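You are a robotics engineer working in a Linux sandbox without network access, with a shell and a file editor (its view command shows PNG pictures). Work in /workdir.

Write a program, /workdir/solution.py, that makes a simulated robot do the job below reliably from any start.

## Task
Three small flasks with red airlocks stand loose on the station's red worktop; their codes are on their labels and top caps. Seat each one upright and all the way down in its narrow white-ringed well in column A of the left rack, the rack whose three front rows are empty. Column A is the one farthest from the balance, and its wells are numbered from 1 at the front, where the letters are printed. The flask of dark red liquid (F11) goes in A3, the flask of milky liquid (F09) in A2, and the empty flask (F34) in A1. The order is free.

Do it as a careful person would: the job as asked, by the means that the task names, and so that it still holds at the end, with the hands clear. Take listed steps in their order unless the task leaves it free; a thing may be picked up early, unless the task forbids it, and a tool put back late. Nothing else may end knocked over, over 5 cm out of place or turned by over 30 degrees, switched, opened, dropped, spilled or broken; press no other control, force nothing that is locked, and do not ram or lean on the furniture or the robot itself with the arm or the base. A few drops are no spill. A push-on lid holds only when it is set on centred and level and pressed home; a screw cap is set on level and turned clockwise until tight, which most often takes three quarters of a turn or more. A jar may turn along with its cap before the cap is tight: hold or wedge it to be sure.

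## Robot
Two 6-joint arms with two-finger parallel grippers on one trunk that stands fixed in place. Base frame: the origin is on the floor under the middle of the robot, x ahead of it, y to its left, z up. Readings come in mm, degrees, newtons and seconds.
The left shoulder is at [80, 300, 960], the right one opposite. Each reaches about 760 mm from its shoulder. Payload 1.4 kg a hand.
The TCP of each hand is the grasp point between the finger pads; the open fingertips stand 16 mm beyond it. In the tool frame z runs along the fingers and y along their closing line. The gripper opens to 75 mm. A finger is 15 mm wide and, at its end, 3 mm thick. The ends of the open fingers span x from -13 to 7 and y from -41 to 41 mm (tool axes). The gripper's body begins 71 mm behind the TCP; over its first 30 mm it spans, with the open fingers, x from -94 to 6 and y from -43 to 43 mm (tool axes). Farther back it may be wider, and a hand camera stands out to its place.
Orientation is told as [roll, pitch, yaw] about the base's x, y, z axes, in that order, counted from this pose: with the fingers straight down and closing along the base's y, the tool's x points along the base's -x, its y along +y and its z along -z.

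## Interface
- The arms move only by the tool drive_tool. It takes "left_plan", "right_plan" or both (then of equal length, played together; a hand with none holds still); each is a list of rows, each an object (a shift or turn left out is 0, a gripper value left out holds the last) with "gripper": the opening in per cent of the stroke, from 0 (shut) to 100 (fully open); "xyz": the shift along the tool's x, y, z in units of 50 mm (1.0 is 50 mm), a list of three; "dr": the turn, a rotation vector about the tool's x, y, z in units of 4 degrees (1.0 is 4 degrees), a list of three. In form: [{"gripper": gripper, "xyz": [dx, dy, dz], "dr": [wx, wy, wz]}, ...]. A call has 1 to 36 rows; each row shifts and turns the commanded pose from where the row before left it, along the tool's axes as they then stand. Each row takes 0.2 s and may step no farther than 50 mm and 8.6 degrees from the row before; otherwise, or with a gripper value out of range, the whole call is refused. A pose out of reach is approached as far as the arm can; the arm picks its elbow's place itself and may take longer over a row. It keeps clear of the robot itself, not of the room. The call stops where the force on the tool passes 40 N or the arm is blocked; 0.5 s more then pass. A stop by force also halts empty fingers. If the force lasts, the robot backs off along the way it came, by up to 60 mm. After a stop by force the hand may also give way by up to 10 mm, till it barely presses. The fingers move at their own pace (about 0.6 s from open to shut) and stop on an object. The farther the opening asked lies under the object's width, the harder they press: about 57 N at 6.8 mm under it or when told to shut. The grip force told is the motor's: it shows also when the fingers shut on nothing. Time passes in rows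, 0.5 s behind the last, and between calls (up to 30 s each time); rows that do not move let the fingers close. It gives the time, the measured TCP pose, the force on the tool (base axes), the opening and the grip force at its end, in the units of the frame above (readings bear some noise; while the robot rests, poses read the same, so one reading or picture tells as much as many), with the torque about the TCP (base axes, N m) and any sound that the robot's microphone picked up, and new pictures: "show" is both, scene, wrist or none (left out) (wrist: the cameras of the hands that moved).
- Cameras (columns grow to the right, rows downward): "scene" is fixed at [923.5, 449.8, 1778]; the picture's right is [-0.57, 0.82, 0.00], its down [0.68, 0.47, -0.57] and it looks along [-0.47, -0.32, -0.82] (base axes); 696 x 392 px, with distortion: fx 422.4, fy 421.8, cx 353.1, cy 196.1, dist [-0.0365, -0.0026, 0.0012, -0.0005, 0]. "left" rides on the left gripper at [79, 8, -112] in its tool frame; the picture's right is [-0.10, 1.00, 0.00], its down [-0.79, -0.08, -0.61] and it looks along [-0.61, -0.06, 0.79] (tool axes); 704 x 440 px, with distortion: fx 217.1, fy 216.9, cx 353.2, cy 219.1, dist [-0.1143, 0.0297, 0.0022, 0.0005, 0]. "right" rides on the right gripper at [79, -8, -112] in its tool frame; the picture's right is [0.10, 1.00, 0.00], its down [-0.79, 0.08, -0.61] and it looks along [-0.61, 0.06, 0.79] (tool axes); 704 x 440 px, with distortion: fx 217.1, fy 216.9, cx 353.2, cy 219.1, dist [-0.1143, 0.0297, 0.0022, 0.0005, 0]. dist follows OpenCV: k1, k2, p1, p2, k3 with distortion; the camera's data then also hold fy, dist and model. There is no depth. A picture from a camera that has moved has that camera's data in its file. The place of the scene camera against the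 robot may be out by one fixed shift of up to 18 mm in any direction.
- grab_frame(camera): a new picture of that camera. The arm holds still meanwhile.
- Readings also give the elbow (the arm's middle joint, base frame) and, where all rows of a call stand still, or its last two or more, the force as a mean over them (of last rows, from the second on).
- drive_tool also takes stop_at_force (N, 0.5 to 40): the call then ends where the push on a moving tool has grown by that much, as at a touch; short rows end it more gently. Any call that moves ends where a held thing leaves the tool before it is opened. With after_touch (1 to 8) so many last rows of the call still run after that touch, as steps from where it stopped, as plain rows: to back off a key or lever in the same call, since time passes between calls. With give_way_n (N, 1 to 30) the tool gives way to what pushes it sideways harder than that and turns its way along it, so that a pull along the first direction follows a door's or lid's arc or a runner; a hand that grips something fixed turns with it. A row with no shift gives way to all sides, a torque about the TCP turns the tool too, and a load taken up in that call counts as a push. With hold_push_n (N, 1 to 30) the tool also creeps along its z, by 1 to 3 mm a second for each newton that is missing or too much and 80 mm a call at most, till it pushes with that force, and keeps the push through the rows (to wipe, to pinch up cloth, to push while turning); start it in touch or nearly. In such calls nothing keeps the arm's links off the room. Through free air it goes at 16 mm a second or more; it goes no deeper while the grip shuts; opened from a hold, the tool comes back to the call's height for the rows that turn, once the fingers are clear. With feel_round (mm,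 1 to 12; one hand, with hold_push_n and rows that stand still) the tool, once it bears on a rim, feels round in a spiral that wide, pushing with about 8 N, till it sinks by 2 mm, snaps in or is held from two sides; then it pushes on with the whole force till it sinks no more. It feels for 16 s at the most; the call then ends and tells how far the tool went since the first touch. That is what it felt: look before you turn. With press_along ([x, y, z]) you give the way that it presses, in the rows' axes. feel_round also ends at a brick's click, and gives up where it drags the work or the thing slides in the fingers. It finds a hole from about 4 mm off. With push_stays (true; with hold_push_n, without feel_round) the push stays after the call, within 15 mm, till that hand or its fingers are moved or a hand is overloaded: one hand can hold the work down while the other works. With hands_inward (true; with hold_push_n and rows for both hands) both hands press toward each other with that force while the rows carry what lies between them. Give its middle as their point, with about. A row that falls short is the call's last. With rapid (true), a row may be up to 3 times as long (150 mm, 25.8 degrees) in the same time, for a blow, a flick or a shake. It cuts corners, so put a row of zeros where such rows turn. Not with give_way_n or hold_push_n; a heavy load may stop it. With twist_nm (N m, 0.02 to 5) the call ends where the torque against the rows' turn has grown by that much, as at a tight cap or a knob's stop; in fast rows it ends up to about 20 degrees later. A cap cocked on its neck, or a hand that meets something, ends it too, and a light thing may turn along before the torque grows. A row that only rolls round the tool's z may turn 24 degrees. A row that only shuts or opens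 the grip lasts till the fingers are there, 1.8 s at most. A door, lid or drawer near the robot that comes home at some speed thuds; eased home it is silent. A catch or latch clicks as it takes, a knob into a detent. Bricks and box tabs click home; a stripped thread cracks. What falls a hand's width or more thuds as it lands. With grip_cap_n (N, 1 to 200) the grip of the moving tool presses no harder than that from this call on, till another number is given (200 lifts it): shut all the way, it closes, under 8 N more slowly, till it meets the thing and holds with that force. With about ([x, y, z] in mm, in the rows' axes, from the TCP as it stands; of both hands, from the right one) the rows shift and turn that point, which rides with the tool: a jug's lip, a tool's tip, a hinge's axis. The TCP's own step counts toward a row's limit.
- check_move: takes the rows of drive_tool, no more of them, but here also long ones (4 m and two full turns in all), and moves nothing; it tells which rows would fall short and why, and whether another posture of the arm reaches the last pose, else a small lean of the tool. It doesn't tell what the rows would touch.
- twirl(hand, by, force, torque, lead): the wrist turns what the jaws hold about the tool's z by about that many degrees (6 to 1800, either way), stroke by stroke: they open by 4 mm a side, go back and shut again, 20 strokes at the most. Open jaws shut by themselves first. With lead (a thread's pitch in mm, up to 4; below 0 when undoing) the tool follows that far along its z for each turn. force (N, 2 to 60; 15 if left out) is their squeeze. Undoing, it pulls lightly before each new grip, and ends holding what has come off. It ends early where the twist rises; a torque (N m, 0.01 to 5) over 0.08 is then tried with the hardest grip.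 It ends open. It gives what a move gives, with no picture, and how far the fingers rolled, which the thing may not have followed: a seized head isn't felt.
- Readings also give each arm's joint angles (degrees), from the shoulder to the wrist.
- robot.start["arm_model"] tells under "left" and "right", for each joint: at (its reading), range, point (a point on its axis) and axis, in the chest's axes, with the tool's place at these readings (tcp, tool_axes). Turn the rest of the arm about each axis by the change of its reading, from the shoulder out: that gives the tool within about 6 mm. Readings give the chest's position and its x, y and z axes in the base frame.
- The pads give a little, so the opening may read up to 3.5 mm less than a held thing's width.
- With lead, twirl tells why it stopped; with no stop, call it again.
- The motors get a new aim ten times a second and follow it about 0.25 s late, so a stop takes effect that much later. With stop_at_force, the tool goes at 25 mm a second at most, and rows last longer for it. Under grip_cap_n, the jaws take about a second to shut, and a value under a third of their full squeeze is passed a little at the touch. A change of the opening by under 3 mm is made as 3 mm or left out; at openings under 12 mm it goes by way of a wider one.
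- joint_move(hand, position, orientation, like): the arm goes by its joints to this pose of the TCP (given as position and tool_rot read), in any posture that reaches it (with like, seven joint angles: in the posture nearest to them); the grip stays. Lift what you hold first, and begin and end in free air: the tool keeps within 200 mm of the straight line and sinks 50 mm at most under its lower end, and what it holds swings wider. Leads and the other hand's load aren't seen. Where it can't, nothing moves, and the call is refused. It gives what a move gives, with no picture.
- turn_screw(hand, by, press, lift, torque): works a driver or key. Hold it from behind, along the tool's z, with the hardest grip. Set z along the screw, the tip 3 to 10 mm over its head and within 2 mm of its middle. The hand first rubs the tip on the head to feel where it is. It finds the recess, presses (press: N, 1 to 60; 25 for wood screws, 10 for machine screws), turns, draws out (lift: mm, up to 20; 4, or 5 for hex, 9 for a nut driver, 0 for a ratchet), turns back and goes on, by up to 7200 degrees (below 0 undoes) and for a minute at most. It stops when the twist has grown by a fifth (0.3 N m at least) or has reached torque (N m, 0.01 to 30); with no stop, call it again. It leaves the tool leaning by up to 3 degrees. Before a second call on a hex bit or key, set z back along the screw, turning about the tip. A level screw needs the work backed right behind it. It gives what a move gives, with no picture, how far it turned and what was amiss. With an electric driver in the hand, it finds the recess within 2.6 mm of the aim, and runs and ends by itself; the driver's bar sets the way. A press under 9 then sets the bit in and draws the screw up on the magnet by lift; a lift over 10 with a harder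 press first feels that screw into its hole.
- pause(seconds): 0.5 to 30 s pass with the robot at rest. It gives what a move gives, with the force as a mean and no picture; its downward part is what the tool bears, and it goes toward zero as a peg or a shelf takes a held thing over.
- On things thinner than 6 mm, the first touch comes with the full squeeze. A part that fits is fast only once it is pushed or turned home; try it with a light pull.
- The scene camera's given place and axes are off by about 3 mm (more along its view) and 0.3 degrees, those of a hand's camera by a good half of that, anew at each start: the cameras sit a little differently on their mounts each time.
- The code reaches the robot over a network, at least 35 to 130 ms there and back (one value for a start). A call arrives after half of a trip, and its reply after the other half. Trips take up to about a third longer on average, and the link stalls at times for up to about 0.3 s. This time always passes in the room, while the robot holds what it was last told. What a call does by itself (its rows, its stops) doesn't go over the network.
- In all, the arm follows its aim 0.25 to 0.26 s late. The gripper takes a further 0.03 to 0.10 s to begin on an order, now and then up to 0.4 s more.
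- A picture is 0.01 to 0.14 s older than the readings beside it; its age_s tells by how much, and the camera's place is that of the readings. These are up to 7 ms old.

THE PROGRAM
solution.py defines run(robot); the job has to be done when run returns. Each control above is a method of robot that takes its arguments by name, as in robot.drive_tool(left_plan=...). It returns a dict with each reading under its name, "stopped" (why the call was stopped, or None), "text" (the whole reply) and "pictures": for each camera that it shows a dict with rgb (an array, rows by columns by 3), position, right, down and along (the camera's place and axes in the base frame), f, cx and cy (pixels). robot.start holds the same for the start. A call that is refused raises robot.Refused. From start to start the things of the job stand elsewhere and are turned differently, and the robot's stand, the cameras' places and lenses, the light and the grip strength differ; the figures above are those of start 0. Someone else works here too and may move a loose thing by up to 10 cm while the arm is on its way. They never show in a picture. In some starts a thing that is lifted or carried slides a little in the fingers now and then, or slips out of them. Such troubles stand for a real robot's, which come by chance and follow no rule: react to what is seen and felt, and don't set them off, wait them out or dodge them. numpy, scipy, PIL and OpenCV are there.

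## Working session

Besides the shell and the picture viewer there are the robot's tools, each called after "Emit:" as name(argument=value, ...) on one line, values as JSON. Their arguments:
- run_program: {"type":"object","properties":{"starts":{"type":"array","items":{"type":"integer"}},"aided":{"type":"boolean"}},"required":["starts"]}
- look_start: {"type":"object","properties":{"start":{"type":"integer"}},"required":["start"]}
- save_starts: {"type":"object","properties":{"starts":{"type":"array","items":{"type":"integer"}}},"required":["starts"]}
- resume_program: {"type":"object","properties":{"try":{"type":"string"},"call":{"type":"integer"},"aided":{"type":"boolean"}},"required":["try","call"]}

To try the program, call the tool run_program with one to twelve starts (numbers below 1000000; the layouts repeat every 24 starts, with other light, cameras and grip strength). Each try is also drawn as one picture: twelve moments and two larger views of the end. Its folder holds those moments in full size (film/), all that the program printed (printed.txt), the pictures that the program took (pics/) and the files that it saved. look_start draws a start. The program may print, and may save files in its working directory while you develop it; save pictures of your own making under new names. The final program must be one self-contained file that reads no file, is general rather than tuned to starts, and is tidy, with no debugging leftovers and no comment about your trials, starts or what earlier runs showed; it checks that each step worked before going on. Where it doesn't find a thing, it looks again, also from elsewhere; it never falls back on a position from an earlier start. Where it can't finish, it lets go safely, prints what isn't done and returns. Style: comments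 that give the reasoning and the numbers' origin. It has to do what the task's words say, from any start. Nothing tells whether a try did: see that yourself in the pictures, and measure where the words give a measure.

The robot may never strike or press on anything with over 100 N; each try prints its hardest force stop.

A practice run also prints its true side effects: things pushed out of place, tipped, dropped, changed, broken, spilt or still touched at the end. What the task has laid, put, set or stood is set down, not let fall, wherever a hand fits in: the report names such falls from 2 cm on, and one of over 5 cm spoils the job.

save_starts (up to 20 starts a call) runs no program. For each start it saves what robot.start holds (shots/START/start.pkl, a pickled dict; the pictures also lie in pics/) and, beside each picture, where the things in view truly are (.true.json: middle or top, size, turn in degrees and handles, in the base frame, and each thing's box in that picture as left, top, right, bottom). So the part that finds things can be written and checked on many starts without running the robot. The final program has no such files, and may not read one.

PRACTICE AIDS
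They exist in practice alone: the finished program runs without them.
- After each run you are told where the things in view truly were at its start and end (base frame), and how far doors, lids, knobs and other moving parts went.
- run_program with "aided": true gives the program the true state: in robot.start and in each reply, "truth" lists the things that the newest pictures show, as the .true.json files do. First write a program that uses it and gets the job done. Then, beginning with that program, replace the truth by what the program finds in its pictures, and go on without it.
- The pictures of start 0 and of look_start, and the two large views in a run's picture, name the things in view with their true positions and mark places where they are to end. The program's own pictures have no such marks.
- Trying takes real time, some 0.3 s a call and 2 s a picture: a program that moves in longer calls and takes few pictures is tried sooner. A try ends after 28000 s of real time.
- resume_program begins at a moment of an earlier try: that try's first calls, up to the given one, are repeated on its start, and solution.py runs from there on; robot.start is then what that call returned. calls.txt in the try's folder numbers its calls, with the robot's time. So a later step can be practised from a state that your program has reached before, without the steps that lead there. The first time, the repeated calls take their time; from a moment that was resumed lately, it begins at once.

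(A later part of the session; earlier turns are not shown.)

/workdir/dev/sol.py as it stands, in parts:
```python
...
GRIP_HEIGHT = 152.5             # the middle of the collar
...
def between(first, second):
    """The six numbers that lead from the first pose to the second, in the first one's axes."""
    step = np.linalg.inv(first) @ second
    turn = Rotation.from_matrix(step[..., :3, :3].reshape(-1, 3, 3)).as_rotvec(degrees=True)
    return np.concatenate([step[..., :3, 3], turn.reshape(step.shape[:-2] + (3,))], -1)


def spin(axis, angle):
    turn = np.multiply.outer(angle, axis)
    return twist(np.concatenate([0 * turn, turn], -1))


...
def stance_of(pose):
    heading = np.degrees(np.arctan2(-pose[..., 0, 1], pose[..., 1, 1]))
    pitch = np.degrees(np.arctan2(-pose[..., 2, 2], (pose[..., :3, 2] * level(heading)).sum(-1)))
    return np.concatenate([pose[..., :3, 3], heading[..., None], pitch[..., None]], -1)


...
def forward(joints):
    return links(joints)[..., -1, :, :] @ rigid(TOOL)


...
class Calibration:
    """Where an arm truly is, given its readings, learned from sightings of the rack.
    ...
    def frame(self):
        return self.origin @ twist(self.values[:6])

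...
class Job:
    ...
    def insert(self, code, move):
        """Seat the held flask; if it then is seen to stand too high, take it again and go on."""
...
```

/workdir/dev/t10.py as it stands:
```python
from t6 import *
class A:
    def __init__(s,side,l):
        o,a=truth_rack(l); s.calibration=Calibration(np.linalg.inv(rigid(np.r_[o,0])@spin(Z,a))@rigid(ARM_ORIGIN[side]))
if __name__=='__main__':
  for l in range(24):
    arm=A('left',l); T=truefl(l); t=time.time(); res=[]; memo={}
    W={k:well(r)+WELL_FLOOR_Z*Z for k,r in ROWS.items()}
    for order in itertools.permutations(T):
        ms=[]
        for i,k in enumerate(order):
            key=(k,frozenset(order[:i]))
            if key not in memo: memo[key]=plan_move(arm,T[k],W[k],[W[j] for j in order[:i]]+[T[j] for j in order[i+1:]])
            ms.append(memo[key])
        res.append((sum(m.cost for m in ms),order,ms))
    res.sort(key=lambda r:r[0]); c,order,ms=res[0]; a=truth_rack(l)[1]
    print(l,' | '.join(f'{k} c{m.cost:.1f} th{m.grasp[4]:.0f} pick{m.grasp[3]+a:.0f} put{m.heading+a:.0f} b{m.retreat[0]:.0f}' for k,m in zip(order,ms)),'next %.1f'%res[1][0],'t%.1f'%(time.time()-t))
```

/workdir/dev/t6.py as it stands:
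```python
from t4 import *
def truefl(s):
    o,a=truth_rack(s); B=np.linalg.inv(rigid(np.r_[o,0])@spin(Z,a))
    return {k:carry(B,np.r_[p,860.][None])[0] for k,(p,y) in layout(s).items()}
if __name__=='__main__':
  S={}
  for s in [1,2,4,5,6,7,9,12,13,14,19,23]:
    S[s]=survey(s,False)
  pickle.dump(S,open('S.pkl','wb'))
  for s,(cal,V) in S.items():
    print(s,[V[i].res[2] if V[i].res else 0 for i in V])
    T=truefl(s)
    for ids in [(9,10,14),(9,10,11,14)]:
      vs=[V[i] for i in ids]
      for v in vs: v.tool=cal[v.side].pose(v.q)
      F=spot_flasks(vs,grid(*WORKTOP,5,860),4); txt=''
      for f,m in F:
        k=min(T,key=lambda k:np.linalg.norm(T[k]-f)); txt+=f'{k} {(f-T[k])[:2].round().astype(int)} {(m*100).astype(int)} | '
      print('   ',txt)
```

```bash
cd /workdir/dev; cat > t23.py <<'EOF'
from t10 import *
import pickle,glob
for run in sys.argv[1:]:
    L=pickle.load(open(f'../runs/{run}/log.pkl','rb')); l=int(run.split('start')[1])%24
    O=A('left',l).calibration.origin; print(run)
    for i,e in enumerate(L):
        if e['side']=='left' and e['ih'] is not None and e.get('true'):
            F=e['pose']@e['ih']; f,ax,tl=min(e['true'],key=lambda x:np.linalg.norm(x[0]-F[:3,3]))
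            read=O@forward(e['q']); tcp=f+GRIP_HEIGHT*ax-(F[:3,3]+GRIP_HEIGHT*F[:3,2]-e['pose'][:3,3]); h=stance_of(read)[3]; H=spin(Z,h)[:3,:3].T
            print(i+1,'q',e['q'].round(),'load',e['load'],'true-read',H@(tcp-read[:3,3]),'true-model',H@(tcp-e['pose'][:3,3]),'pitch model-read %.1f'%(stance_of(e['pose'])[4]-stance_of(read)[4]),'tilt true-model',np.degrees(H@(ax-F[:3,2]))[:2])
EOF
python t23.py 026_start23 019_start1000 019_start1003 018_start14
```

```text
026_start23
57 q [-20. -24. 142. -11.   0.   1.] load 3.3 true-read [-16.3  -8.7  24.4] true-model [2.6 1.  0.4] pitch model-read -6.2 tilt true-model [0.3 0.1]
64 q [-6. 57. 31.  6. -7.  1.] load 3.3 true-read [-34.7  -2.3  21.8] true-model [-9.4 -1.1  0.8] pitch model-read -5.9 tilt true-model [0.3 0.4]
70 q [-6. 58. 38.  1. -7.  0.] load 0.0 true-read [-29.4  -0.3  24.7] true-model [-5.3  0.8  3.8] pitch model-read -5.9 tilt true-model [-2.5  0.2]
97 q [ -2. -13. 130.  -6.  -1.   0.] load 1.7 true-read [-16.   -2.3  25.6] true-model [ 4.4 -1.   1. ] pitch model-read -6.3 tilt true-model [ 0.1 -0.6]
102 q [-5. 44. 39. 27. -1.  1.] load 1.7 true-read [-20.2  -2.4  22.4] true-model [-0.9  0.1  0.6] pitch model-read -5.9 tilt true-model [ 0.2 -0.6]
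106 q [-6. 41. 66.  4. -1.  1.] load 0.0 true-read [-17.2  -1.4  25.6] true-model [3.2 0.1 4.2] pitch model-read -5.9 tilt true-model [ 0.  -0.6]
019_start1000
36 q [-35.  16. 101.  -3.   0.   2.] load 0.0 true-read [ 0.7 -1.8 -0.4] true-model [-1.1 -2.1  1.2] pitch model-read 0.2 tilt true-model [ 0.2 -0.1]
38 q [-35.  15.  94.   6.   0.   2.] load 3.3 true-read [ 1.  -2.2 -2.3] true-model [-0.9 -2.2 -0.6] pitch model-read 0.2 tilt true-model [ 0.2 -0.1]
42 q [12. 37. 43. 34. -1.  2.] load 3.3 true-read [ 2.2 -0.6 -0.9] true-model [ 1.6 -0.4 -0.9] pitch model-read 0.1 tilt true-model [0.4 0.5]
46 q [12. 32. 72. 11. -1.  2.] load 0.0 true-read [ 2.1 -0.2  0.9] true-model [1.7 0.2 0.9] pitch model-read 0.2 tilt true-model [0.2 0.2]
70 q [-23.  20.  88.  16.  -0.   2.] load 0.0 true-read [ 1.9 -0.7  0.2] true-model [-0.2 -0.7  1. ] pitch model-read 0.2 tilt true-model [ 0.2 -0.5]
72 q [-22.  20.  79.  25.  -0.   2.] load 3.3 true-read [ 1.4 -0.8 -0.9] true-model [ 0.5 -0.6  1. ] pitch model-read 0.4 tilt true-model [ 0.  -0.2]
75 q [ 7. 26. 52. 46. -1.  2.] load 3.3 true-read [ 2.6 -1.5 -1.7] true-model [ 2.  -1.2 -0.7] pitch model-read 0.3 tilt true-model [ 0.2 -0.2]
79 q [ 7. 20. 81. 23. -1.  2.] load 0.0 true-read [2.6 0.1 0.2] true-model [1.6 0.5 0.3] pitch model-read 0.1 tilt true-model [-0.1 -0.3]
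103 q [-26. -36. 133.  35.  17.  17.] load 0.0 true-read [ 2.   0.  -0.4] true-model [ 0.4 -0.2  0.1] pitch model-read 0.1 tilt true-model [ 0.2 -0.7]
105 q [-26. -34. 123.  43.  17.  17.] load 1.7 true-read [ 1.3 -0.4 -1.2] true-model [ 0.4 -0.2 -0.5] pitch model-read 0.1 tilt true-model [-0.1 -0.6]
108 q [-0. 14. 67. 49. -1.  1.] load 1.7 true-read [ 2.6 -0.6 -0.2] true-model [ 2.2 -0.2 -0.2] pitch model-read 0.1 tilt true-model [-0.2 -0.4]
112 q [-0.  9. 92. 28. -1.  1.] load 0.0 true-read [2.5 0.8 0.3] true-model [ 1.5  1.1 -0.1] pitch model-read 0.0 tilt true-model [ 0.3 -0.4]
019_start1003
33 q [-37.   9. 113. -12.   0.  -2.] load 0.0 true-read [-3.2 -1.  -1.2] true-model [-0.6 -0.6 -0.2] pitch model-read -0.0 tilt true-model [-0.1  0.1]
35 q [-37.   7. 107.  -4.   0.  -2.] load 3.3 true-read [-2.9 -1.1 -2.3] true-model [-0.5 -0.1 -1.2] pitch model-read -0.0 tilt true-model [0.4 0.1]
38 q [12. 33. 54. 23.  0. -1.] load 3.3 true-read [-4.1  2.5 -0.2] true-model [ 1.6  0.2 -1.6] pitch model-read -0.3 tilt true-model [0.5 0.4]
42 q [12. 31. 77.  1. -0. -1.] load 0.0 true-read [-4.1  2.1  2.3] true-model [1.9 0.1 0.9] pitch model-read -0.2 tilt true-model [0.6 0.5]
65 q [-28.  10. 100.  17. -20. -17.] load 0.0 true-read [-3.  -0.9  0.9] true-model [ 1.  -0.2  0.1] pitch model-read -0.3 tilt true-model [-0.2  0.1]
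67 q [-28.  10.  91.  27. -20. -17.] load 3.3 true-read [-3.5 -1.9 -0. ] true-model [ 1.4 -0.9  0.5] pitch model-read -0.0 tilt true-model [0.1 0. ]
71 q [ 7. 28. 50. 46. -0. -1.] load 3.3 true-read [-2.8 -1.1  1.1] true-model [ 2.2 -2.2  0.5] pitch model-read -0.1 tilt true-model [0.1 0.1]
75 q [ 7. 22. 78. 24.  0. -1.] load 0.0 true-read [-2.8  0.6  2.8] true-model [ 2.  -0.3  0.7] pitch model-read -0.3 tilt true-model [0.1 0.2]
101 q [-16. -14. 121.  23.   1.  -1.] load 0.0 true-read [-2.5  0.2  2.5] true-model [0.7 0.9 0.5] pitch model-read -0.3 tilt true-model [-0.1 -0.1]
103 q [-16. -15. 112.  32.   1.  -1.] load 1.7 true-read [-2.6 -0.5  0.9] true-model [ 1.   0.5 -0.7] pitch model-read -0.2 tilt true-model [-0.2 -0. ]
107 q [ 1. 16. 65. 50.  0. -1.] load 1.7 true-read [-2.9 -0.3  2.3] true-model [ 2.  -0.4  0. ] pitch model-read -0.3 tilt true-model [0.  0.1]
111 q [ 1. 11. 90. 29.  0. -1.] load 0.0 true-read [-2.1 -0.2  3. ] true-model [ 2.2 -0.4  0.4] pitch model-read -0.4 tilt true-model [ 0.2 -0.1]
018_start14
33 q [-37.  25.  97. -17.  -1.   2.] load 0.0 true-read [-4.2 -1.8 -2.5] true-model [-0.8 -3.5  1.9] pitch model-read 0.4 tilt true-model [ 0.2 -0.2]
35 q [-36.  24.  91.  -9.  -1.   2.] load 3.3 true-read [-3.7 -1.5 -6. ] true-model [-0.3 -2.9 -1.6] pitch model-read 0.4 tilt true-model [ 0.7 -0.4]
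39 q [14. 41. 45. 19. -0.  3.] load 3.3 true-read [-1.8  0.5 -3.9] true-model [ 0.9 -0.1 -0.8] pitch model-read 0.3 tilt true-model [ 0.1 -0.1]
43 q [15. 38. 70. -5. -0.  2.] load 0.0 true-read [-2.   0.4 -2.9] true-model [0.9 0.  0.5] pitch model-read 0.3 tilt true-model [ 0.6 -0.3]
68 q [-27.  23.  88.  10. -12.  -5.] load 0.0 true-read [-2.9 -1.  -1.2] true-model [ 0.4 -1.8  1.2] pitch model-read 0.1 tilt true-model [ 0.2 -0.8]
70 q [-27.  23.  79.  19. -12.  -5.] load 3.3 true-read [-3.8 -1.7 -2.5] true-model [-0.1 -2.3 -0. ] pitch model-read 0.1 tilt true-model [ 0.2 -1.1]
73 q [10. 34. 45. 41. -1.  2.] load 3.3 true-read [-2.1 -0.9 -2.4] true-model [ 0.3 -1.2  2.3] pitch model-read 0.5 tilt true-model [-0.1 -0.5]
77 q [10. 28. 74. 17. -1.  2.] load 0.0 true-read [-2.   0.3 -1.3] true-model [1.3 0.1 0.7] pitch model-read 0.2 tilt true-model [-0.3 -0.9]
102 q [-15.  -3. 112.  21.  -1.   1.] load 0.0 true-read [-2.3 -1.1 -0.2] true-model [ 1.  -2.1  0.6] pitch model-read 0.0 tilt true-model [-0.2 -0.2]
104 q [-15.  -3. 103.  30.  -1.   1.] load 1.7 true-read [-2.5  1.6 -1. ] true-model [1.  0.8 0.2] pitch model-read 0.1 tilt true-model [ 0.2 -0.5]
108 q [ 4. 25. 52. 53. -1.  2.] load 1.7 true-read [-1.6  1.3 -0.9] true-model [2.1 0.8 0.4] pitch model-read 0.2 tilt true-model [-0.1 -0.3]
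112 q [ 4. 19. 79. 31. -0.  2.] load 0.0 true-read [-2.2  1.3 -0.4] true-model [1.  0.8 0.2] pitch model-read 0.1 tilt true-model [ 0.1 -0.5]
```

```bash
cd /workdir/dev; python - <<'EOF'
import pickle
L=pickle.load(open('../runs/026_start23/log.pkl','rb'))
for i in (54,63,69,94,105):
    r=L[i]['r']; print(i+1,L[i]['tag'],r['left_position'],r['left_tool_rot'],r['left_joint angles'],r['chest position'],r['chest axes'])
    for x in r.get('truth') or []:
        if x['name'] in ('airlock',): print('    ',x['centre'],x['tilt'])
EOF
python - <<'EOF'
import pickle,glob,sys,numpy as np
sys.path.insert(0,'/workdir/dev')
from t10 import *
for f in sorted(glob.glob('/workdir/runs/01[6-9]*/log.pkl')+glob.glob('/workdir/runs/02*/log.pkl')):
    L=pickle.load(open(f,'rb')); l=int(f.split('start')[1].split('/')[0])%24
    e=[e for e in L if e['side']=='left'][-1]; O=A('left',l).calibration.origin; read=O@forward(e['q']); c=Calibration(e['origin']); c.values=e['values']
    b=between(read,e['pose']); print(f.split('/')[3][4:],(c.frame[:3,3]-O[:3,3]).round(),b.round(1),end=' | ')
EOF
```

```text
55 step/grasp [412.7, 170.4, 988.3] [2.2, -73.8, -22.6] [20.2, -19.7, 0.0, 149.6, -23.7, 89.9, -0.7] [0.1, 0.0, 959.9] [[1.0, 0.0, 0.0], [0.0, 1.0, 0.0], [0.0, 0.0, 1.0]]
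     [393.0, 168.0, 1044.0] 0
     [456.0, 286.0, 1041.0] 0
     [494.0, -107.0, 1041.0] 0
64 step/insert/find_mouth/check_hold [776.8, 240.9, 1110.1] [20.2, -85.3, -19.5] [6.5, 56.9, 0.0, 31.1, 6.4, 97.2, -1.1] [0.2, 0.0, 959.9] [[1.0, 0.0, -0.0001], [0.0, 1.0, 0.0], [0.0001, 0.0, 1.0]]
     [735.0, 238.0, 1160.0] 11
     [959.0, 237.0, 1076.0] 0
     [960.0, 150.0, 1074.0] 0
     [959.0, 61.0, 1076.0] 0
70 step/insert/bed/lower/check_hold [783.3, 240.6, 1056.9] [7.8, -82.3, -7.3] [6.3, 58.2, 0.0, 38.1, 1.4, 96.8, -0.1] [0.2, 0.0, 959.9] [[1.0, 0.0, -0.0001], [0.0, 1.0, 0.0], [0.0001, 0.0, 1.0]]
     [747.0, 240.0, 1111.0] 11
     [959.0, 237.0, 1076.0] 0
     [960.0, 150.0, 1074.0] 0
     [959.0, 61.0, 1076.0] 0
95 step/grasp [472.0, 287.2, 987.3] [1.7, -68.6, -3.1] [2.1, -9.8, 0.0, 138.0, -16.7, 90.7, -0.4] [0.1, 0.0, 959.9] [[1.0, 0.0, 0.0], [0.0, 1.0, 0.0], [0.0, 0.0, 1.0]]
     [456.0, 285.0, 1041.0] 0
     [494.0, -107.0, 1041.0] 0
     [781.0, 237.0, 1077.0] 0
106 step/insert/bed/lower/check_hold [710.0, 238.6, 1020.6] [2.2, -69.1, -7.1] [5.6, 40.7, 0.0, 65.9, 4.3, 90.9, -0.5] [0.1, 0.0, 959.9] [[1.0, 0.0, 0.0], [0.0, 1.0, 0.0], [0.0, 0.0, 1.0]]
     [693.0, 238.0, 1074.0] 1
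     [781.0, 237.0, 1077.0] 0
     [959.0, 237.0, 1076.0] 0
     [960.0, 150.0, 1074.0] 0
start2 [ 14. -13.  -9.] [12.9 -3.1  5.8  1.9  4.1 -0.9] | start3 [ 6. -3. -8.] [ 8.2 -3.6  3.2  1.7  1.4 -2.4] | start4 [-5.  3. -1.] [-2.8 -7.8 -5.3 -0.8 -1.3 -3.4] | start5 [ 5. -0. -1.] [-1.  -1.8  0.1  2.4  0.2 -3.1] | start6 [-21.   5.  -0.] [ -6.9  -1.6 -13.3  -3.1  -4.3   1.7] | start7 [ 1.  1. -4.] [ 3.8 -0.7 -4.6  0.6 -0.4 -3.3] | start8 [-1.  1. -1.] [ 0.4 -2.  -4.4  1.4 -1.4 -0.4] | start9 [-10.   5.  -4.] [ -2.3  -0.3 -10.   -0.6  -3.1  -2.8] | start13 [ 4. -2. -0.] [ 6.5 -1.2 -2.8 -0.1  0.8 -3.7] | start21 [ 5. -9. -2.] [ 8.5  1.1 -1.9 -0.4  1.5  1.7] | start4 [-6.  4. -1.] [-1.4 -1.2 -7.5 -0.6 -2.4 -3.7] | start6 [-19.   7.   1.] [ -3.2   3.7 -16.2  -3.   -4.6   1.7] | start10 [ 2. -0. -3.] [ 5.6  1.5 -1.9 -0.3  0.7 -1.2] | start11 [-7. 10. -1.] [ -0.7   1.1 -13.8   0.4  -3.   -1.2] | start12 [-0. -1. -1.] [ 4.  -1.  -3.1  0.1 -0.7 -0.3] | start14 [ 1. -0. -4.] [ 4.3  1.3 -3.6 -0.3 -0.3 -2.3] | start15 [ 3. -0. -4.] [ 1.5 -0.9  2.5  0.1  0.  -4.3] | start16 [ 1. -1. -2.] [ 1.4  2.  -1.6 -0.6 -0.5 -2.3] | start17 [  8. -14.  -5.] [ 7.7  0.9  3.5 -1.6  2.5  1.7] | start18 [ 7. -4. -4.] [ 7.8 -1.  -2.6  1.9  1.9  0.2] | start1000 [ 0. -1. -1.] [ 0.  -0.3 -1.1 -0.5 -0.3 -2.5] | start1001 [  8. -10.  -5.] [ 6.5  0.7  7.  -1.3  2.8  1.9] | start1002 [ 6. -4. -2.] [ 4.1 -3.8 -0.3  1.9  1.8  0. ] | start1003 [-2. -1. -1.] [ 2.4 -0.7 -6.3  0.5 -0.7  1.9] | start1004 [ 9. -9. -5.] [ 6.8 -0.2  4.5  0.6  2.6 -0.8] | start1005 [  5. -11.  -3.] [ 4.  -0.1  0.  -0.4  1.5  1.8] | start1006 [-11.   4.  -2.] [-0.8  0.6 -9.7 -1.5 -3.1  1.1] | start1008 [ 6. -7. -3.] [ 6.5 -0.5  3.1 -1.   2.   0.2] | start1009 [-5.  2.  0.] [-3.5 -1.6 -1.1 -0.3 -1.7  0. ] | start1010 [ 13. -14.  -7.] [16.1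 -0.5  8.9  1.5  4.5 -0.8] | start1011 [ 6. -3. -4.] [ 4.8 -2.   0.1  2.   1.5 -2.5] | start1012 [-6.  4.  0.] [-2.5 -6.4 -5.3 -0.7 -1.7 -4.4] | start1010 [ 14. -13.  -4.] [13.  -2.6  4.9  1.6  4.  -0.9] | start1012 [-6.  6. -2.] [-2.4 -0.2 -5.8 -0.9 -2.4 -3.9] | start1013 [ 3. -1. -2.] [ 3.5 -4.6 -0.3  2.4  0.4 -2.9] | start1014 [-17.   6.   1.] [ -6.9   3.2 -15.7  -3.3  -4.5   1.7] | start1015 [ 2. -1. -1.] [ 2.6 -1.3 -5.7  0.7 -0.5 -3.7] | start1016 [-0.  1. -2.] [ 1.7 -3.6 -6.3  1.6 -1.2 -0.2] | start1017 [-7.  5. -2.] [-5.7 -1.  -6.9 -0.4 -3.1 -2.9] | start1018 [-0. -2. -2.] [ 3.2  0.2 -3.3 -0.5  0.7 -1.4] | start1019 [-5.  8. -4.] [  0.4   1.2 -11.2   0.4  -3.   -1.1] | start1020 [-2.  1.  1.] [ 1.6  1.6 -3.4 -0.1 -0.5 -0.2] | start1021 [ 3. -3. -3.] [ 1.6 -0.9  2.6 -0.   0.6 -3.4] | start1022 [ 0.  1. -1.] [ 5.2  0.6 -5.5 -0.2 -0.2 -2.3] | start23 [-26.  -3.  -0.] [ -5.4  -2.1 -24.3  -0.   -6.6  -1.1] | 
```

```bash
cd /workdir; ls; ls dev dev/parts dev/parts_v3; wc -l dev/parts/* dev/parts_v3/*; cat dev/mk.py; cat dev/hook.py
```

```text
dev
pics
runs
shots
solution.py
start0
dev:
S.pkl
a.png
b.png
ba.py
ba2.pkl
ba2.py
crop.py
d.sh
draw.py
e1.py
e2.py
e3.py
errs.py
errs2.pkl
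errs2.py
errs3.py
ev.py
fits0.pkl
g.pkl
hook.py
jq.py
jq2.py
kin.py
lay.py
m0.png
m1.png
mk.py
mont.py
p1.py
parts
parts_v1
parts_v2
parts_v3
rack0.py
showlog.py
sol.py
solution_020.py
t1.py
t10.py
t11.py
t12.py
t13.py
t14.py
t15.py
t16.py
t17.py
t18.py
t19.py
t2.py
t20.py
t21.py
t22.py
t23.py
t3.py
t4.py
t5.py
t6.py
t7.py
t8.py
t9.py
vis0.py
x1.py
x2.py
x3.py
x4.py
xbase.py

dev/parts:
1_head.py
2_vision.py
3_flasks.py
4_plan.py
5_arm.py
6_job.py

dev/parts_v3:
1_head.py
2_vision.py
3_flasks.py
4_plan.py
5_arm.py
6_job.py
   219 dev/parts/1_head.py
   191 dev/parts/2_vision.py
   101 dev/parts/3_flasks.py
   210 dev/parts/4_plan.py
   153 dev/parts/5_arm.py
   379 dev/parts/6_job.py
   219 dev/parts_v3/1_head.py
   191 dev/parts_v3/2_vision.py
   101 dev/parts_v3/3_flasks.py
   196 dev/parts_v3/4_plan.py
   153 dev/parts_v3/5_arm.py
   376 dev/parts_v3/6_job.py
  2489 total
import glob,sys
src=''.join(open(f).read() for f in sorted(glob.glob('/workdir/dev/parts/*.py')))
open('/workdir/dev/sol.py','w').write(src)
if len(sys.argv)>1:
    open('/workdir/solution.py','w').write(src+''.join(open('/workdir/dev/'+a).read() for a in sys.argv[1:] if a!='final'))


# ======================= dev hook
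import pickle, traceback, sys as _sys
np.set_printoptions(precision=1,suppress=True,linewidth=200)
_run=run; _LOG=[]; _J=[]; _OUT=open('dbg.txt','w')
def dbg(*a): print(*a,file=_OUT,flush=True)
def _where():
    f=_sys._getframe(1); out=[]
    while f:
        if isinstance(f.f_locals.get('self'),Job) and not f.f_code.co_name.startswith('_') : out.append(f'{f.f_code.co_name}')
        f=f.f_back
    return '/'.join(out[::-1][1:])
_B=[None]; _SEEN=[]; _IH=[]
def _truth(r):
    t=r.get('truth')
    if not t: return []
    t=t['things'] if isinstance(t,dict) else t
    if _B[0] is None and _J[0].left.calibration.sightings:
        a=(rigid(ARM_ORIGIN['left'])@np.linalg.inv(_J[0].left.calibration.origin))[:3,3]
        o,h=min([((692.,238.),0.),((568.6,339.2),45.),((533.2,303.8),45.)],key=lambda c:np.linalg.norm(a[:2]-c[0]))
        if 'truth' in _J[0].left.robot.start:
            w=[np.array(e['top']) for e in _J[0].left.robot.start['truth'] if e['name']=='left rack well A1']
            if w: o,h=min([((692.,238.),0.),((568.6,339.2),45.),((533.2,303.8),45.)],key=lambda c:np.linalg.norm(w[0][:2]-c[0]))
        _B[0]=np.linalg.inv(rigid([*o,0])@spin(Z,h))
    if _B[0] is None: return []
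    P=lambda n:[(carry(_B[0],np.array([e['centre']],float))[0],e) for e in t if e['name']==n]
    out=[]
    for a,e in P('airlock'):
        fl=[x for x in P('small fermentation flask') if np.linalg.norm(x[0]-a)<125 and abs(x[1]['yaw']-e['yaw'])<8]
        if not fl: continue
        c,f=min(fl,key=lambda x:np.linalg.norm(x[0]-a)); y=np.radians(f['yaw'])
        c=c+11*(_B[0][:3,:3]@[-np.sin(y),np.cos(y),0])
        caps=[x[0] for x in P('vent cap') if np.linalg.norm(x[0]-a)<45]
        ax=unit((caps[0] if caps else a)-c); out.append((c-79.5*ax,ax,f['tilt']))
    return out
_send=Arm.send
def send(self,rows,show='none'):
    try: _send(self,rows,show)
    except Trouble as t: dbg('      STOP',t); raise
    finally:
        J=_J[0]; r=self.reply; ih=None if J.held is None else J.in_hand.copy()
        _LOG.append(dict(tag=_where(),side=self.side,r=r,aim=self.aim.copy(),q=self.joints,trim=self.trim.copy(),cmd=self.command.copy(),load=self.load,ih=ih,pose=self.pose,values=self.calibration.values.copy(),origin=self.calibration.origin,n=len(rows)))
        pt=ih[:3,3] if ih is not None else np.zeros(3); h=self.stance[3]; H=spin(Z,h)[:3,:3].T
        txt=f"{len(_LOG):3d} {self.side[0]} t{r['time_s']:.0f} {_where()} n{len(rows)} at {carry(self.pose,pt[None])[0]} h{h:.0f} p{stance_of(self.pose)[4]:.1f} miss {H@((self.pose-self.calibration.pose(self.aim,self.load))[:3]@np.r_[pt,1])} lag {np.linalg.norm((self.command-forward(self.joints))[:3,3]):.0f} e {self.joints-self.aim} trim {self.trim} w{self.width}"
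        if r.get('stopped'): txt+=' STOP '+str(r['stopped'])
        if 'sound' in r.get('text','') or 'heard' in r.get('text',''): txt+=' SOUND '+str([l for l in r['text'].split('\n') if 'sound' in l or 'heard' in l])
        dbg(txt)
        if show!='none':
            T=_truth(r); _LOG[-1]['true']=T
            if ih is None:
                _IH.clear()
                for f,_,tl in T:
                    if f[0]<-60 and all(np.linalg.norm(f-g)>8 for g in _SEEN):
                        if len(_SEEN)>=3: print('NEW place call',len(_LOG),f.round(),'tilt',tl,'hand',self.pose[:3,3].round())
                        _SEEN.append(f)
            if ih is not None and T:
                F=self.pose@ih; f,ax,tl=min(T,key=lambda x:np.linalg.norm(x[0]-F[:3,3]))
                c=carry(np.linalg.inv(self.pose@rigid(axes=ih[:3,:3])),(f+GRIP_HEIGHT*ax)[None])[0]
                if _IH and _IH[0]==J.held and abs(c[2]-_IH[1][2])>3.5: print('SLIDE call',len(_LOG),_IH[1].round(),c.round(),'tilt',tl)
                _IH[:]=J.held,c
                dbg('      TRUE-model: foot',H@(f-F[:3,3]),'collar',H@(f+GRIP_HEIGHT*ax-F[:3,3]-GRIP_HEIGHT*F[:3,2]),'tilt',np.degrees(H@ax)[:2],'foot at',f,'IH',carry(np.linalg.inv(self.pose),(f+GRIP_HEIGHT*ax)[None])[0])
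            elif T: dbg('      TRUE',*[f for f,_,_ in T if f[0]<230])
Arm.send=send
_sr=sight_rack
def sight_rack(view,doubt):
    t=view.tool.copy(); res=_sr(view,doubt)
    if not _sys._getframe(1).f_code.co_name.startswith('find'):
        dbg('      rack',None if res is None else f'n{res[2]} innov {between(t,res[0])} sd {np.sqrt(np.diag(res[1]))}')
    return res
def _wrap(name,fmt):
    g=globals()[name]
    def w(*a,**k):
        res=g(*a,**k); dbg('     ',name,fmt(res,*a,**k)); return res
    globals()[name]=w
_wrap('measure_flask',lambda r,v,p,*a,**k:f'{r[0][:3,3]} change {between(p@rigid(GRIP_HEIGHT*Z),r[0]@rigid(GRIP_HEIGHT*Z))} share {r[1]:.2f}')
_wrap('spot_flasks',lambda r,*a:[(f.round().tolist(),(100*m).round().tolist()) for f,m in r])
_wrap('body_colour',lambda r,*a:None if r is None else r.round(2).tolist())
_wrap('plan_route',lambda r,*a,**k:[x.round().tolist() for x in r])
_wrap('plan_look',lambda r,*a:r.round().tolist())
_plan=Job.plan
def plan(self,code,goal):
    r=_plan(self,code,goal); m=r and r[1]; dbg('      PLAN',r[0] if r else code,m and (round(m.cost,1),m.arm.side,m.grasp.round().tolist(),m.goal.tolist(),round(m.heading))); return r
Job.plan=plan
_init=Job.__init__
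def __init__(self,robot): _J.append(self); _init(self,robot)
Job.__init__=__init__
def run(robot):
    try: _run(robot)
    except Exception: traceback.print_exc(); dbg(traceback.format_exc())
    finally: pickle.dump(_LOG,open('log.pkl','wb'))
```

```bash
cd /workdir; cat dev/parts/1_head.py dev/parts/2_vision.py
```

```text
"""Seat three loose flasks in column A of the left rack.

The arms' readings are off by degrees, and a well leaves only 3 mm around a flask.  So everything
is measured against the rack: the rings of its wells tell where a hand camera truly is, and these
sightings calibrate the arm.  A flask is gripped from the side by the red collar of its airlock,
carried upright, and lowered into its well by feel.

Lengths are in mm and angles in degrees.  Places are given in the rack's frame: the origin is on
the floor under well A1, x runs along column A toward the back, y to the left, z up.  A pose is a
4 x 4 matrix.  A stance is an unrolled hand pose: (x, y, z, heading, pitch below the horizontal).
"""
import contextlib
import itertools
from collections import namedtuple

import cv2
import numpy as np
from scipy.optimize import least_squares
from scipy.sparse.csgraph import dijkstra
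from scipy.spatial.transform import Rotation

# The job: the row of column A, counted from 0, that each flask belongs in.
ROWS = {"F11": 2, "F09": 1, "F34": 0}

# The station, as measured in pictures and by touch.
TABLE_Z = 860.0
WELL_FLOOR_Z = 893.0
PLATE_Z = 949.5                 # the rack's top; a foot that misses its well comes to rest here
ROW_PITCH, COLUMN_PITCH = 89.0, 89.35
WORKTOP = np.array([[-400.0, -520.0], [-85.0, 200.0]])      # where loose flasks are looked for

# A flask's parts as (radius, bottom, top), with heights over its foot.  The vent caps of the
# three flasks sit up to 6 mm apart in height; CAP is their mean.
BODY = (29.0, 0.0, 118.0)
PORT = (52.0, 75.0, 105.0)      # a side port sticks out this far, in any direction
COLLAR = (22.2, 140.4, 164.4)
CAP = (16.1, 208.0, 229.5)
GRIP_HEIGHT = 152.5             # the middle of the collar

X, Y, Z = np.eye(3)
RANDOM = np.random.default_rng(0)


class Trouble(Exception):
    """A step did not work out."""


# ---------------------------------------------------------------------------------------- poses

def rigid(place=(0, 0, 0), axes=np.eye(3)):
    """Pose from a place and a rotation matrix.  Like all pose helpers, it takes arrays of them."""
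    place = np.asarray(place, float)
    pose = np.zeros(np.broadcast_shapes(place.shape[:-1], axes.shape[:-2]) + (4, 4))
    pose[..., :3, :3], pose[..., :3, 3], pose[..., 3, 3] = axes, place, 1
    return pose


def twist(change):
    """Pose from six numbers: a shift and a rotation vector."""
    change = np.asarray(change, float)
    axes = Rotation.from_rotvec(change.reshape(-1, 6)[:, 3:], degrees=True).as_matrix()
    return rigid(change[..., :3], axes.reshape(change.shape[:-1] + (3, 3)))


def between(first, second):
    """The six numbers that lead from the first pose to the second, in the first one's axes."""
    step = np.linalg.inv(first) @ second
    turn = Rotation.from_matrix(step[..., :3, :3].reshape(-1, 3, 3)).as_rotvec(degrees=True)
    return np.concatenate([step[..., :3, 3], turn.reshape(step.shape[:-2] + (3,))], -1)


def spin(axis, angle):
    turn = np.multiply.outer(angle, axis)
    return twist(np.concatenate([0 * turn, turn], -1))


def carry(pose, points):
    """Points (n, 3) given in a pose's frame, in the frame around it."""
    return points @ np.swapaxes(pose[..., :3, :3], -1, -2) + pose[..., None, :3, 3]


def hand_pose(stance):
    stance = np.asarray(stance, float)
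    return rigid(stance[..., :3]) @ spin(Z, stance[..., 3]) @ spin(Y, 90 + stance[..., 4])


def stance_of(pose):
    heading = np.degrees(np.arctan2(-pose[..., 0, 1], pose[..., 1, 1]))
    pitch = np.degrees(np.arctan2(-pose[..., 2, 2], (pose[..., :3, 2] * level(heading)).sum(-1)))
    return np.concatenate([pose[..., :3, 3], heading[..., None], pitch[..., None]], -1)


def unit(vectors):
    return vectors / (np.linalg.norm(vectors, axis=-1, keepdims=True) + 1e-9)


def level(angle):
    """Horizontal unit vectors with these headings."""
    angle = np.radians(angle)
    return np.stack([np.cos(angle), np.sin(angle), 0 * angle], -1)


def well(row, column=0):
    return np.array([row * ROW_PITCH, -column * COLUMN_PITCH, 0.0])


# ----------------------------------------------------------------------------------- kinematics

# Link lengths from robot.start["arm_model"].  The arm's own frame lies on its first axis at the
# shoulder's height.  The joints: swing, shoulder, elbow, wrist pitch, wrist yaw, roll.
ARM_ORIGIN = {"left": (60, 300, 960), "right": (60, -300, 960)}
SHOULDER, UPPER_ARM, FOREARM, WRIST = 20.0, 264.0, (-60.0, 0.0, 245.0), 74.0
TOOL = np.array([44.0, 0.0, 166.4])
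JOINT_OFFSETS = np.array([0 * Z, SHOULDER * X, UPPER_ARM * Z, FOREARM, WRIST * Z, 0 * Z])
JOINT_AXES = np.array([Z, Y, Y, Y, X, Z])
ELBOW_KINK = np.degrees(np.arctan2(-FOREARM[0], FOREARM[2]))
# The joints' ranges, and the part of them that plans keep to: the drive follows poorly when the
# elbow is within 20 degrees of straight.
JOINT_RANGE = np.array([[-140, -86, ELBOW_KINK + 4, -86, -86, -116], [140, 116, 173, 86, 86, 116]])
JOINT_LOW = np.array([-100, -62, ELBOW_KINK + 20, -80, -70, -100])
JOINT_HIGH = np.array([100, 105, 160, 82, 70, 100])


def links(joints):
    """The frame behind each joint, in the arm's frame."""
    frames = [np.eye(4)]
    for offset, axis, angle in zip(JOINT_OFFSETS, JOINT_AXES, np.moveaxis(joints, -1, 0)):
        frames.append(frames[-1] @ rigid(offset) @ spin(axis, angle))
    return np.stack(frames[1:], -3)


def forward(joints):
    return links(joints)[..., -1, :, :] @ rigid(TOOL)


def levers(joints):
    """Each joint's lever arm, in metres, for a weight at the TCP that turns it forward."""
    frames = links(joints)
    axes = (frames[..., :3, :3] @ JOINT_AXES[..., None])[..., 0]
    to_tool = (frames[..., -1:, :, :] @ rigid(TOOL) - frames)[..., :3, 3]
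    return -np.cross(axes, to_tool)[..., 2] / 1000


def inverse(pose):
    """The elbow-up joint angles for a pose; out of reach, the elbow comes out straight."""
    centre = pose[..., :3, 3] - pose[..., :3, :3] @ TOOL
    swing = np.arctan2(centre[..., 1], centre[..., 0])
    axes = (spin(Z, -np.degrees(swing)) @ pose)[..., :3, :3]
    slope = np.arctan2(axes[..., 0, 2], axes[..., 2, 2]) % (2 * np.pi)
    out = np.hypot(centre[..., 0], centre[..., 1]) - SHOULDER - WRIST * np.sin(slope)
    up = centre[..., 2] - WRIST * np.cos(slope)
    fore = np.linalg.norm(FOREARM)
    bend = np.arccos(np.clip((out ** 2 + up ** 2 - UPPER_ARM ** 2 - fore ** 2)
                             / (2 * UPPER_ARM * fore), -1, 1))
    shoulder = np.arctan2(out, up) - np.arctan2(fore * np.sin(bend), UPPER_ARM + fore * np.cos(bend))
    elbow = bend + np.radians(ELBOW_KINK)
    return np.degrees(np.stack([swing, shoulder, elbow, slope - shoulder - elbow,
                                -np.arcsin(axes[..., 1, 2]),
                                np.arctan2(axes[..., 1, 0], axes[..., 1, 1])], -1))


class Calibration:
    """Where an arm truly is, given its readings, learned from sightings of the rack.

    The unknowns, six of each: the pose of the arm's frame, offsets of the joints, an offset of
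    the tool, the joints' flex under the arm's own weight (per metre of lever) and their flex
    under a load (per newton metre).  SPREAD is the size expected of each.  This model explains
    the sightings to about SCATTER.
    """
    SPREAD = np.array([[30, 30, 10, 0.5, 0.5, 4], [2] * 6, [5, 5, 5, 2, 2, 2], [3] * 6,
                       [0.5] * 6]).ravel()
    SCATTER = np.array([1.0, 1.0, 1.0, 0.15, 0.15, 0.15])

    def __init__(self, origin):
        self.origin = origin
        self.values = np.zeros(len(self.SPREAD))
        self.covariance = np.diag(self.SPREAD ** 2)
        self.sightings = []

    @property
    def frame(self):
        return self.origin @ twist(self.values[:6])

    def pose(self, joints, load=0.0, values=None):
        values = self.values if values is None else values
        frame, offset, tool, flex, give = np.split(values, 5, axis=-1)
        bent = joints + offset + levers(joints) * (flex + np.asarray(load)[..., None] * give)
        return self.origin @ twist(frame) @ forward(bent) @ twist(tool)

    def joints(self, pose, load=0.0):
        """The readings at which the tool truly has this pose."""
        _, offset, tool, flex, give = np.split(self.values, 5)
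        joints = inverse(np.linalg.inv(self.frame) @ pose @ np.linalg.inv(twist(tool)))
        return joints - offset - levers(joints - offset) * (flex + load * give)

    def slopes(self, joints, load):
        """How the tool's pose (six numbers in its own axes) changes with each unknown."""
        nudged = self.values + 0.01 * np.eye(len(self.values))
        return between(self.pose(joints, load), self.pose(joints, load, nudged)).T / 0.01

    def doubt(self, joints, load):
        slopes = self.slopes(joints, load)
        return slopes @ self.covariance @ slopes.T + np.diag(self.SCATTER ** 2)

    def learn(self, joints, load, pose, covariance):
        """Add a sighting and fit the unknowns anew; one that fits badly counts for less."""
        self.sightings.append((joints, load, pose,
                               np.linalg.inv(covariance + np.diag(self.SCATTER ** 2))))
        for turn in range(3):
            normal, pull = np.diag(self.SPREAD ** -2.0), -self.values / self.SPREAD ** 2
            for joints, load, pose, weight in self.sightings:
                miss, slopes = between(self.pose(joints, load), pose), self.slopes(joints, load)
                if turn:
                    weight = weight / (1 + miss @ weight @ miss / 25)
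                normal += slopes.T @ weight @ slopes
                pull += slopes.T @ weight @ miss
            self.covariance = np.linalg.inv(normal)
            self.values = self.values + self.covariance @ pull


# --------------------------------------------------------------------------------------- vision

class View:
    """A hand camera's picture.  `tool` is the best estimate of the hand's pose at that moment."""

    def __init__(self, picture, read_pose):
        axes = np.array([picture["right"], picture["down"], picture["along"]]).T
        camera = rigid(picture["position"], Rotation.from_matrix(axes).as_matrix())
        self.mount = np.linalg.inv(read_pose) @ camera
        self.tool = read_pose
        self.focal = np.array([picture["f"], picture["fy"]])
        self.centre = np.array([picture["cx"], picture["cy"]])
        self.lens = np.array(picture["dist"])
        self.rgb = cv2.GaussianBlur(np.asarray(picture["rgb"], np.float32), (0, 0), 0.6)
        self.red, self.green, blue = cv2.split(self.rgb)
        # About 0.55 on caps and collars, 0.3 on the orange-red worktop and 0 on anything grey,
        # whether the light is warm or cold.
        self.crimson = (self.red - 2 * self.green + blue) / (self.rgb.sum(2) + 8)

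    @property
    def eye(self):
        return (self.tool @ self.mount)[:3, 3]

    def project(self, points, tool=None):
        """Pixels of these points, and which of them lie in the picture."""
        camera = (self.tool if tool is None else tool) @ self.mount
        local = carry(np.linalg.inv(camera), points)
        depth = np.maximum(local[..., 2], 1.0)
        x, y = local[..., 0] / depth, local[..., 1] / depth
        square = np.minimum(x * x + y * y, 20)
        k1, k2, p1, p2, k3 = self.lens
        gain = 1 + square * (k1 + square * (k2 + square * k3))
        pixels = np.stack([x * gain + 2 * p1 * x * y + p2 * (square + 2 * x * x),
                           y * gain + 2 * p2 * x * y + p1 * (square + 2 * y * y)], -1)
        pixels = pixels * self.focal + self.centre
        inside = ((pixels > 2) & (pixels < np.array(self.red.shape[::-1]) - 3)).all(-1)
        return pixels, inside & (depth > 1)

    def rays(self, pixels):
        """Lines of sight through these pixels, in the camera's axes."""
        ideal = cv2.undistortPointsIter(((pixels - self.centre) / self.focal)[:, None], np.eye(3),
                                        self.lens, None, None, (cv2.TERM_CRITERIA_COUNT, 30, 0))
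        return np.c_[ideal[:, 0], np.ones(len(pixels))]

    def snap(self, image, points, along, darker, reach):
        """Look for model edges in the picture, up to `reach` pixels from where they are expected.

        Each edge point has a direction `along` the edge and one toward its `darker` side.  Gives
        the pixels found, the edges' normals, which were found and which lie in the picture.
        """
        pixels, inside = self.project(points)
        tangent = unit(self.project(points + along)[0] - pixels)
        normal = tangent[:, ::-1] * [-1, 1]
        normal *= np.sign(((self.project(points + darker)[0] - pixels) * normal).sum(1))[:, None]
        steps = np.arange(-reach - 1, reach + 1.1, 0.5)
        line = pixels[:, None] + steps[:, None] * normal[:, None]
        profile = sum(sample(image, line + side * tangent[:, None]) for side in (-1, 0, 1)) / 3
        drop, steps = profile[:, :-4] - profile[:, 4:], steps[2:-2]
        best = np.argmax((drop * np.exp(-0.8 * (steps / reach) ** 2))[:, 1:-1], 1) + 1
        before, peak, after = (drop[np.arange(len(best)), best + k] for k in (-1, 0, 1))
        offset = steps[best] + 0.25 * (before - after) / np.minimum(before - 2 * peak + after, -1e-6)
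        offset -= 0.3                               # the bright side bleeds over an edge by this much
        found = inside & (peak >= before) & (peak >= after) & (peak > 5)    # 5: over the grain
        return pixels + offset[:, None] * normal, normal, found, inside


def sample(image, pixels):
    """The image's values at these pixels, interpolated."""
    flat = pixels.reshape(-1, 2).astype(np.float32)
    grid = np.resize(flat, (len(flat) // 1024 + 1, 1024, 2))    # remap wants a picture's shape
    values = cv2.remap(image, grid, None, cv2.INTER_LINEAR, borderMode=cv2.BORDER_REPLICATE)
    return values.reshape((-1,) + image.shape[2:])[:len(flat)].reshape(pixels.shape[:-1] + image.shape[2:])


def fit_edges(misses, start, spread, reach):
    """Robust least squares on edge distances in pixels, with a prior of this spread around 0."""
    return least_squares(lambda x: np.r_[misses(x), x / spread], start, loss="cauchy",
                         f_scale=max(0.4, reach / 5), x_scale=spread, max_nfev=12)


# The rack's empty front rows.  Each ring shows four edges, given as (radius, height): its outer
# edge on the far and on the near side, its inner edge on the near side, and the lower end of its
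# sleeve on the far side.
FRONT_WELLS = [(row, column) for row in range(3) for column in range(5)]
WHITE_RING = np.array([[43.6, 948.8], [43.7, 948.3], [32.9, 949.2], [31.9, 942.4]])
BEIGE_RING = np.array([[43.5, 949.2], [43.2, 947.1], [41.6, 949.8], [40.5, 930.4]])


def ring_edges(eye):
    """The ring edges that can be seen from here: points, tangents and ways to the darker side."""
    outward = level(np.arange(0, 360, 9.0))
    centres = np.array([well(*place) for place in FRONT_WELLS])
    edges = []
    for centre, (_, column) in zip(centres, FRONT_WELLS):
        ring = BEIGE_RING if column else WHITE_RING
        for kind, (radius, height) in enumerate(ring):
            points = centre + radius * outward + height * Z
            sight = points - eye
            shown = ((sight * outward).sum(1) > 0) == (kind in (0, 3))
            if kind < 2:        # where two rings nearly touch, no red shows between them
                gaps = np.linalg.norm((points[:, None] - centres)[..., :2], axis=2)
                shown &= (gaps < 50).sum(1) == 1
            else:               # the line of sight has to pass both ends of the sleeve
                other_radius, other_height = ring[5 - kind]
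                passes = points + sight * ((other_height - height) * 1.2 / sight[:, 2:])
                shown &= np.linalg.norm((passes - centre)[:, :2], axis=1) < other_radius
            edges.append(np.stack([points, np.cross(Z, outward),
                                   outward if kind < 2 else -outward])[:, shown])
    return np.concatenate(edges, 1)


def rack_match(view, tools):
    """For each of these hand poses, how well the picture shows bright rings around dark holes."""
    outward = level(np.arange(0, 360, 60.0) + 15)
    rings = [well(*place) + (42 if place[1] else 38) * outward + (PLATE_Z - 2) * Z for place in FRONT_WELLS]
    holes = [well(*place) + 12 * outward[::2] + (PLATE_Z - 12) * Z for place in FRONT_WELLS]
    ring_pixels, inside = view.project(np.concatenate(rings), tools)
    bright = sample(np.sqrt(cv2.GaussianBlur(view.green, (0, 0), 1.2)), ring_pixels)
    dark = sample(np.sqrt(view.red), view.project(np.concatenate(holes), tools)[0])
    shape = (len(tools), len(FRONT_WELLS), -1)
    contrast = bright.reshape(shape).mean(2) - dark.reshape(shape).mean(2)
    # The white rings count double: they tell column A from the others.
    weights = np.array([1 if column else 2 for _, column in FRONT_WELLS])
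    return (np.maximum(contrast, 0) * inside.reshape(shape).all(2)) @ weights


def sight_rack(view, doubt):
    """Measure the hand's pose from the rings, starting at view.tool with this covariance.

    Gives the pose, its covariance and the number of edge points that fit, or None.
    """
    expected = view.tool
    centre, spread = np.zeros(6), doubt
    for count in (1500, 400, 400):                  # random search that narrows on its best
        tries = RANDOM.multivariate_normal(centre, spread, count)
        tries[0] = centre
        best = tries[np.argsort(-rack_match(view, expected @ twist(tries)))[:12]]
        centre, spread = best[0], np.cov(best.T) * 0.7 + spread * 0.03
    change, result = centre, None
    for reach in (4, 3, 2, 2, 2):
        view.tool = expected @ twist(change)
        points, along, darker = ring_edges(view.eye)
        pixels, normals, found, inside = view.snap(view.green, points, along, darker, reach)
        if found.sum() < 80:
            break

        def misses(x):
            return ((view.project(points, expected @ twist(x))[0] - pixels) * normals).sum(1)[found]

        fit = fit_edges(misses, change, np.array([30, 30, 30, 8, 8, 8]), reach)
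        change, fitting = fit.x, (np.abs(fit.fun[:-6]) < 0.7).sum()
        # Neighbouring edge points err alike, so each is trusted to a pixel only.
        result = expected @ twist(change), np.linalg.inv(fit.jac.T @ fit.jac), fitting
        if fitting < max(70, 0.3 * inside.sum()):  # a wrong pose fits a quarter by chance
            result = None
    view.tool = expected
    return result


def find_rack(view):
    """Measure the hand's pose with no idea of where the rack stands; gives what sight_rack gives.

    Dark spots with bright surroundings are tried in pairs as wells of column A, under all tilts
    by which the hand may be misread.
    """
    around = cv2.morphologyEx(view.red, cv2.MORPH_CLOSE, np.ones((31, 31)))
    count, labels, stats, spots = cv2.connectedComponentsWithStats(np.uint8(view.red < 0.4 * around))
    rim = cv2.dilate(view.green, np.ones((11, 11)))
    whiteness = [np.median(rim[labels == k]) * (k > 0 and 25 < stats[k, 4] < 5000) for k in range(count)]
    rays = view.rays(spots[np.argsort(whiteness)[::-1][:14]])
    read_pose, tools = view.tool, []
    for tilt in itertools.product(np.arange(-8.0, 8.5), repeat=2):
        tool = rigid(read_pose[:3, 3]) @ twist([0, 0, 0, *tilt, 0]) @ rigid(axes=read_pose[:3, :3])
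        camera = tool @ view.mount
        ways = rays @ camera[:3, :3].T
        ways = ways[ways[:, 2] < -0.1]
        holes = camera[:3, 3] + ways * (PLATE_Z - 7 - camera[2, 3]) / ways[:, 2:]
        for near, far in itertools.permutations(holes, 2):
            heading = np.degrees(np.arctan2(far[1] - near[1], far[0] - near[0]))
            for first, last in itertools.combinations(range(3), 2):
                if abs(np.linalg.norm(far - near) / (last - first) - ROW_PITCH) < 6 and abs(heading) < 100:
                    tools.append(rigid(well(first)) @ spin(Z, -heading) @ rigid(-near * [1, 1, 0]) @ tool)
    results = []
    if tools:
        for index in np.argsort(-rack_match(view, np.array(tools)))[:4]:
            view.tool = tools[index]
            results.append(sight_rack(view, np.diag([5, 5, 5, 1, 1, 1.0]) ** 2))
    view.tool = read_pose
    return max(filter(None, results), key=lambda result: result[2], default=None)
```

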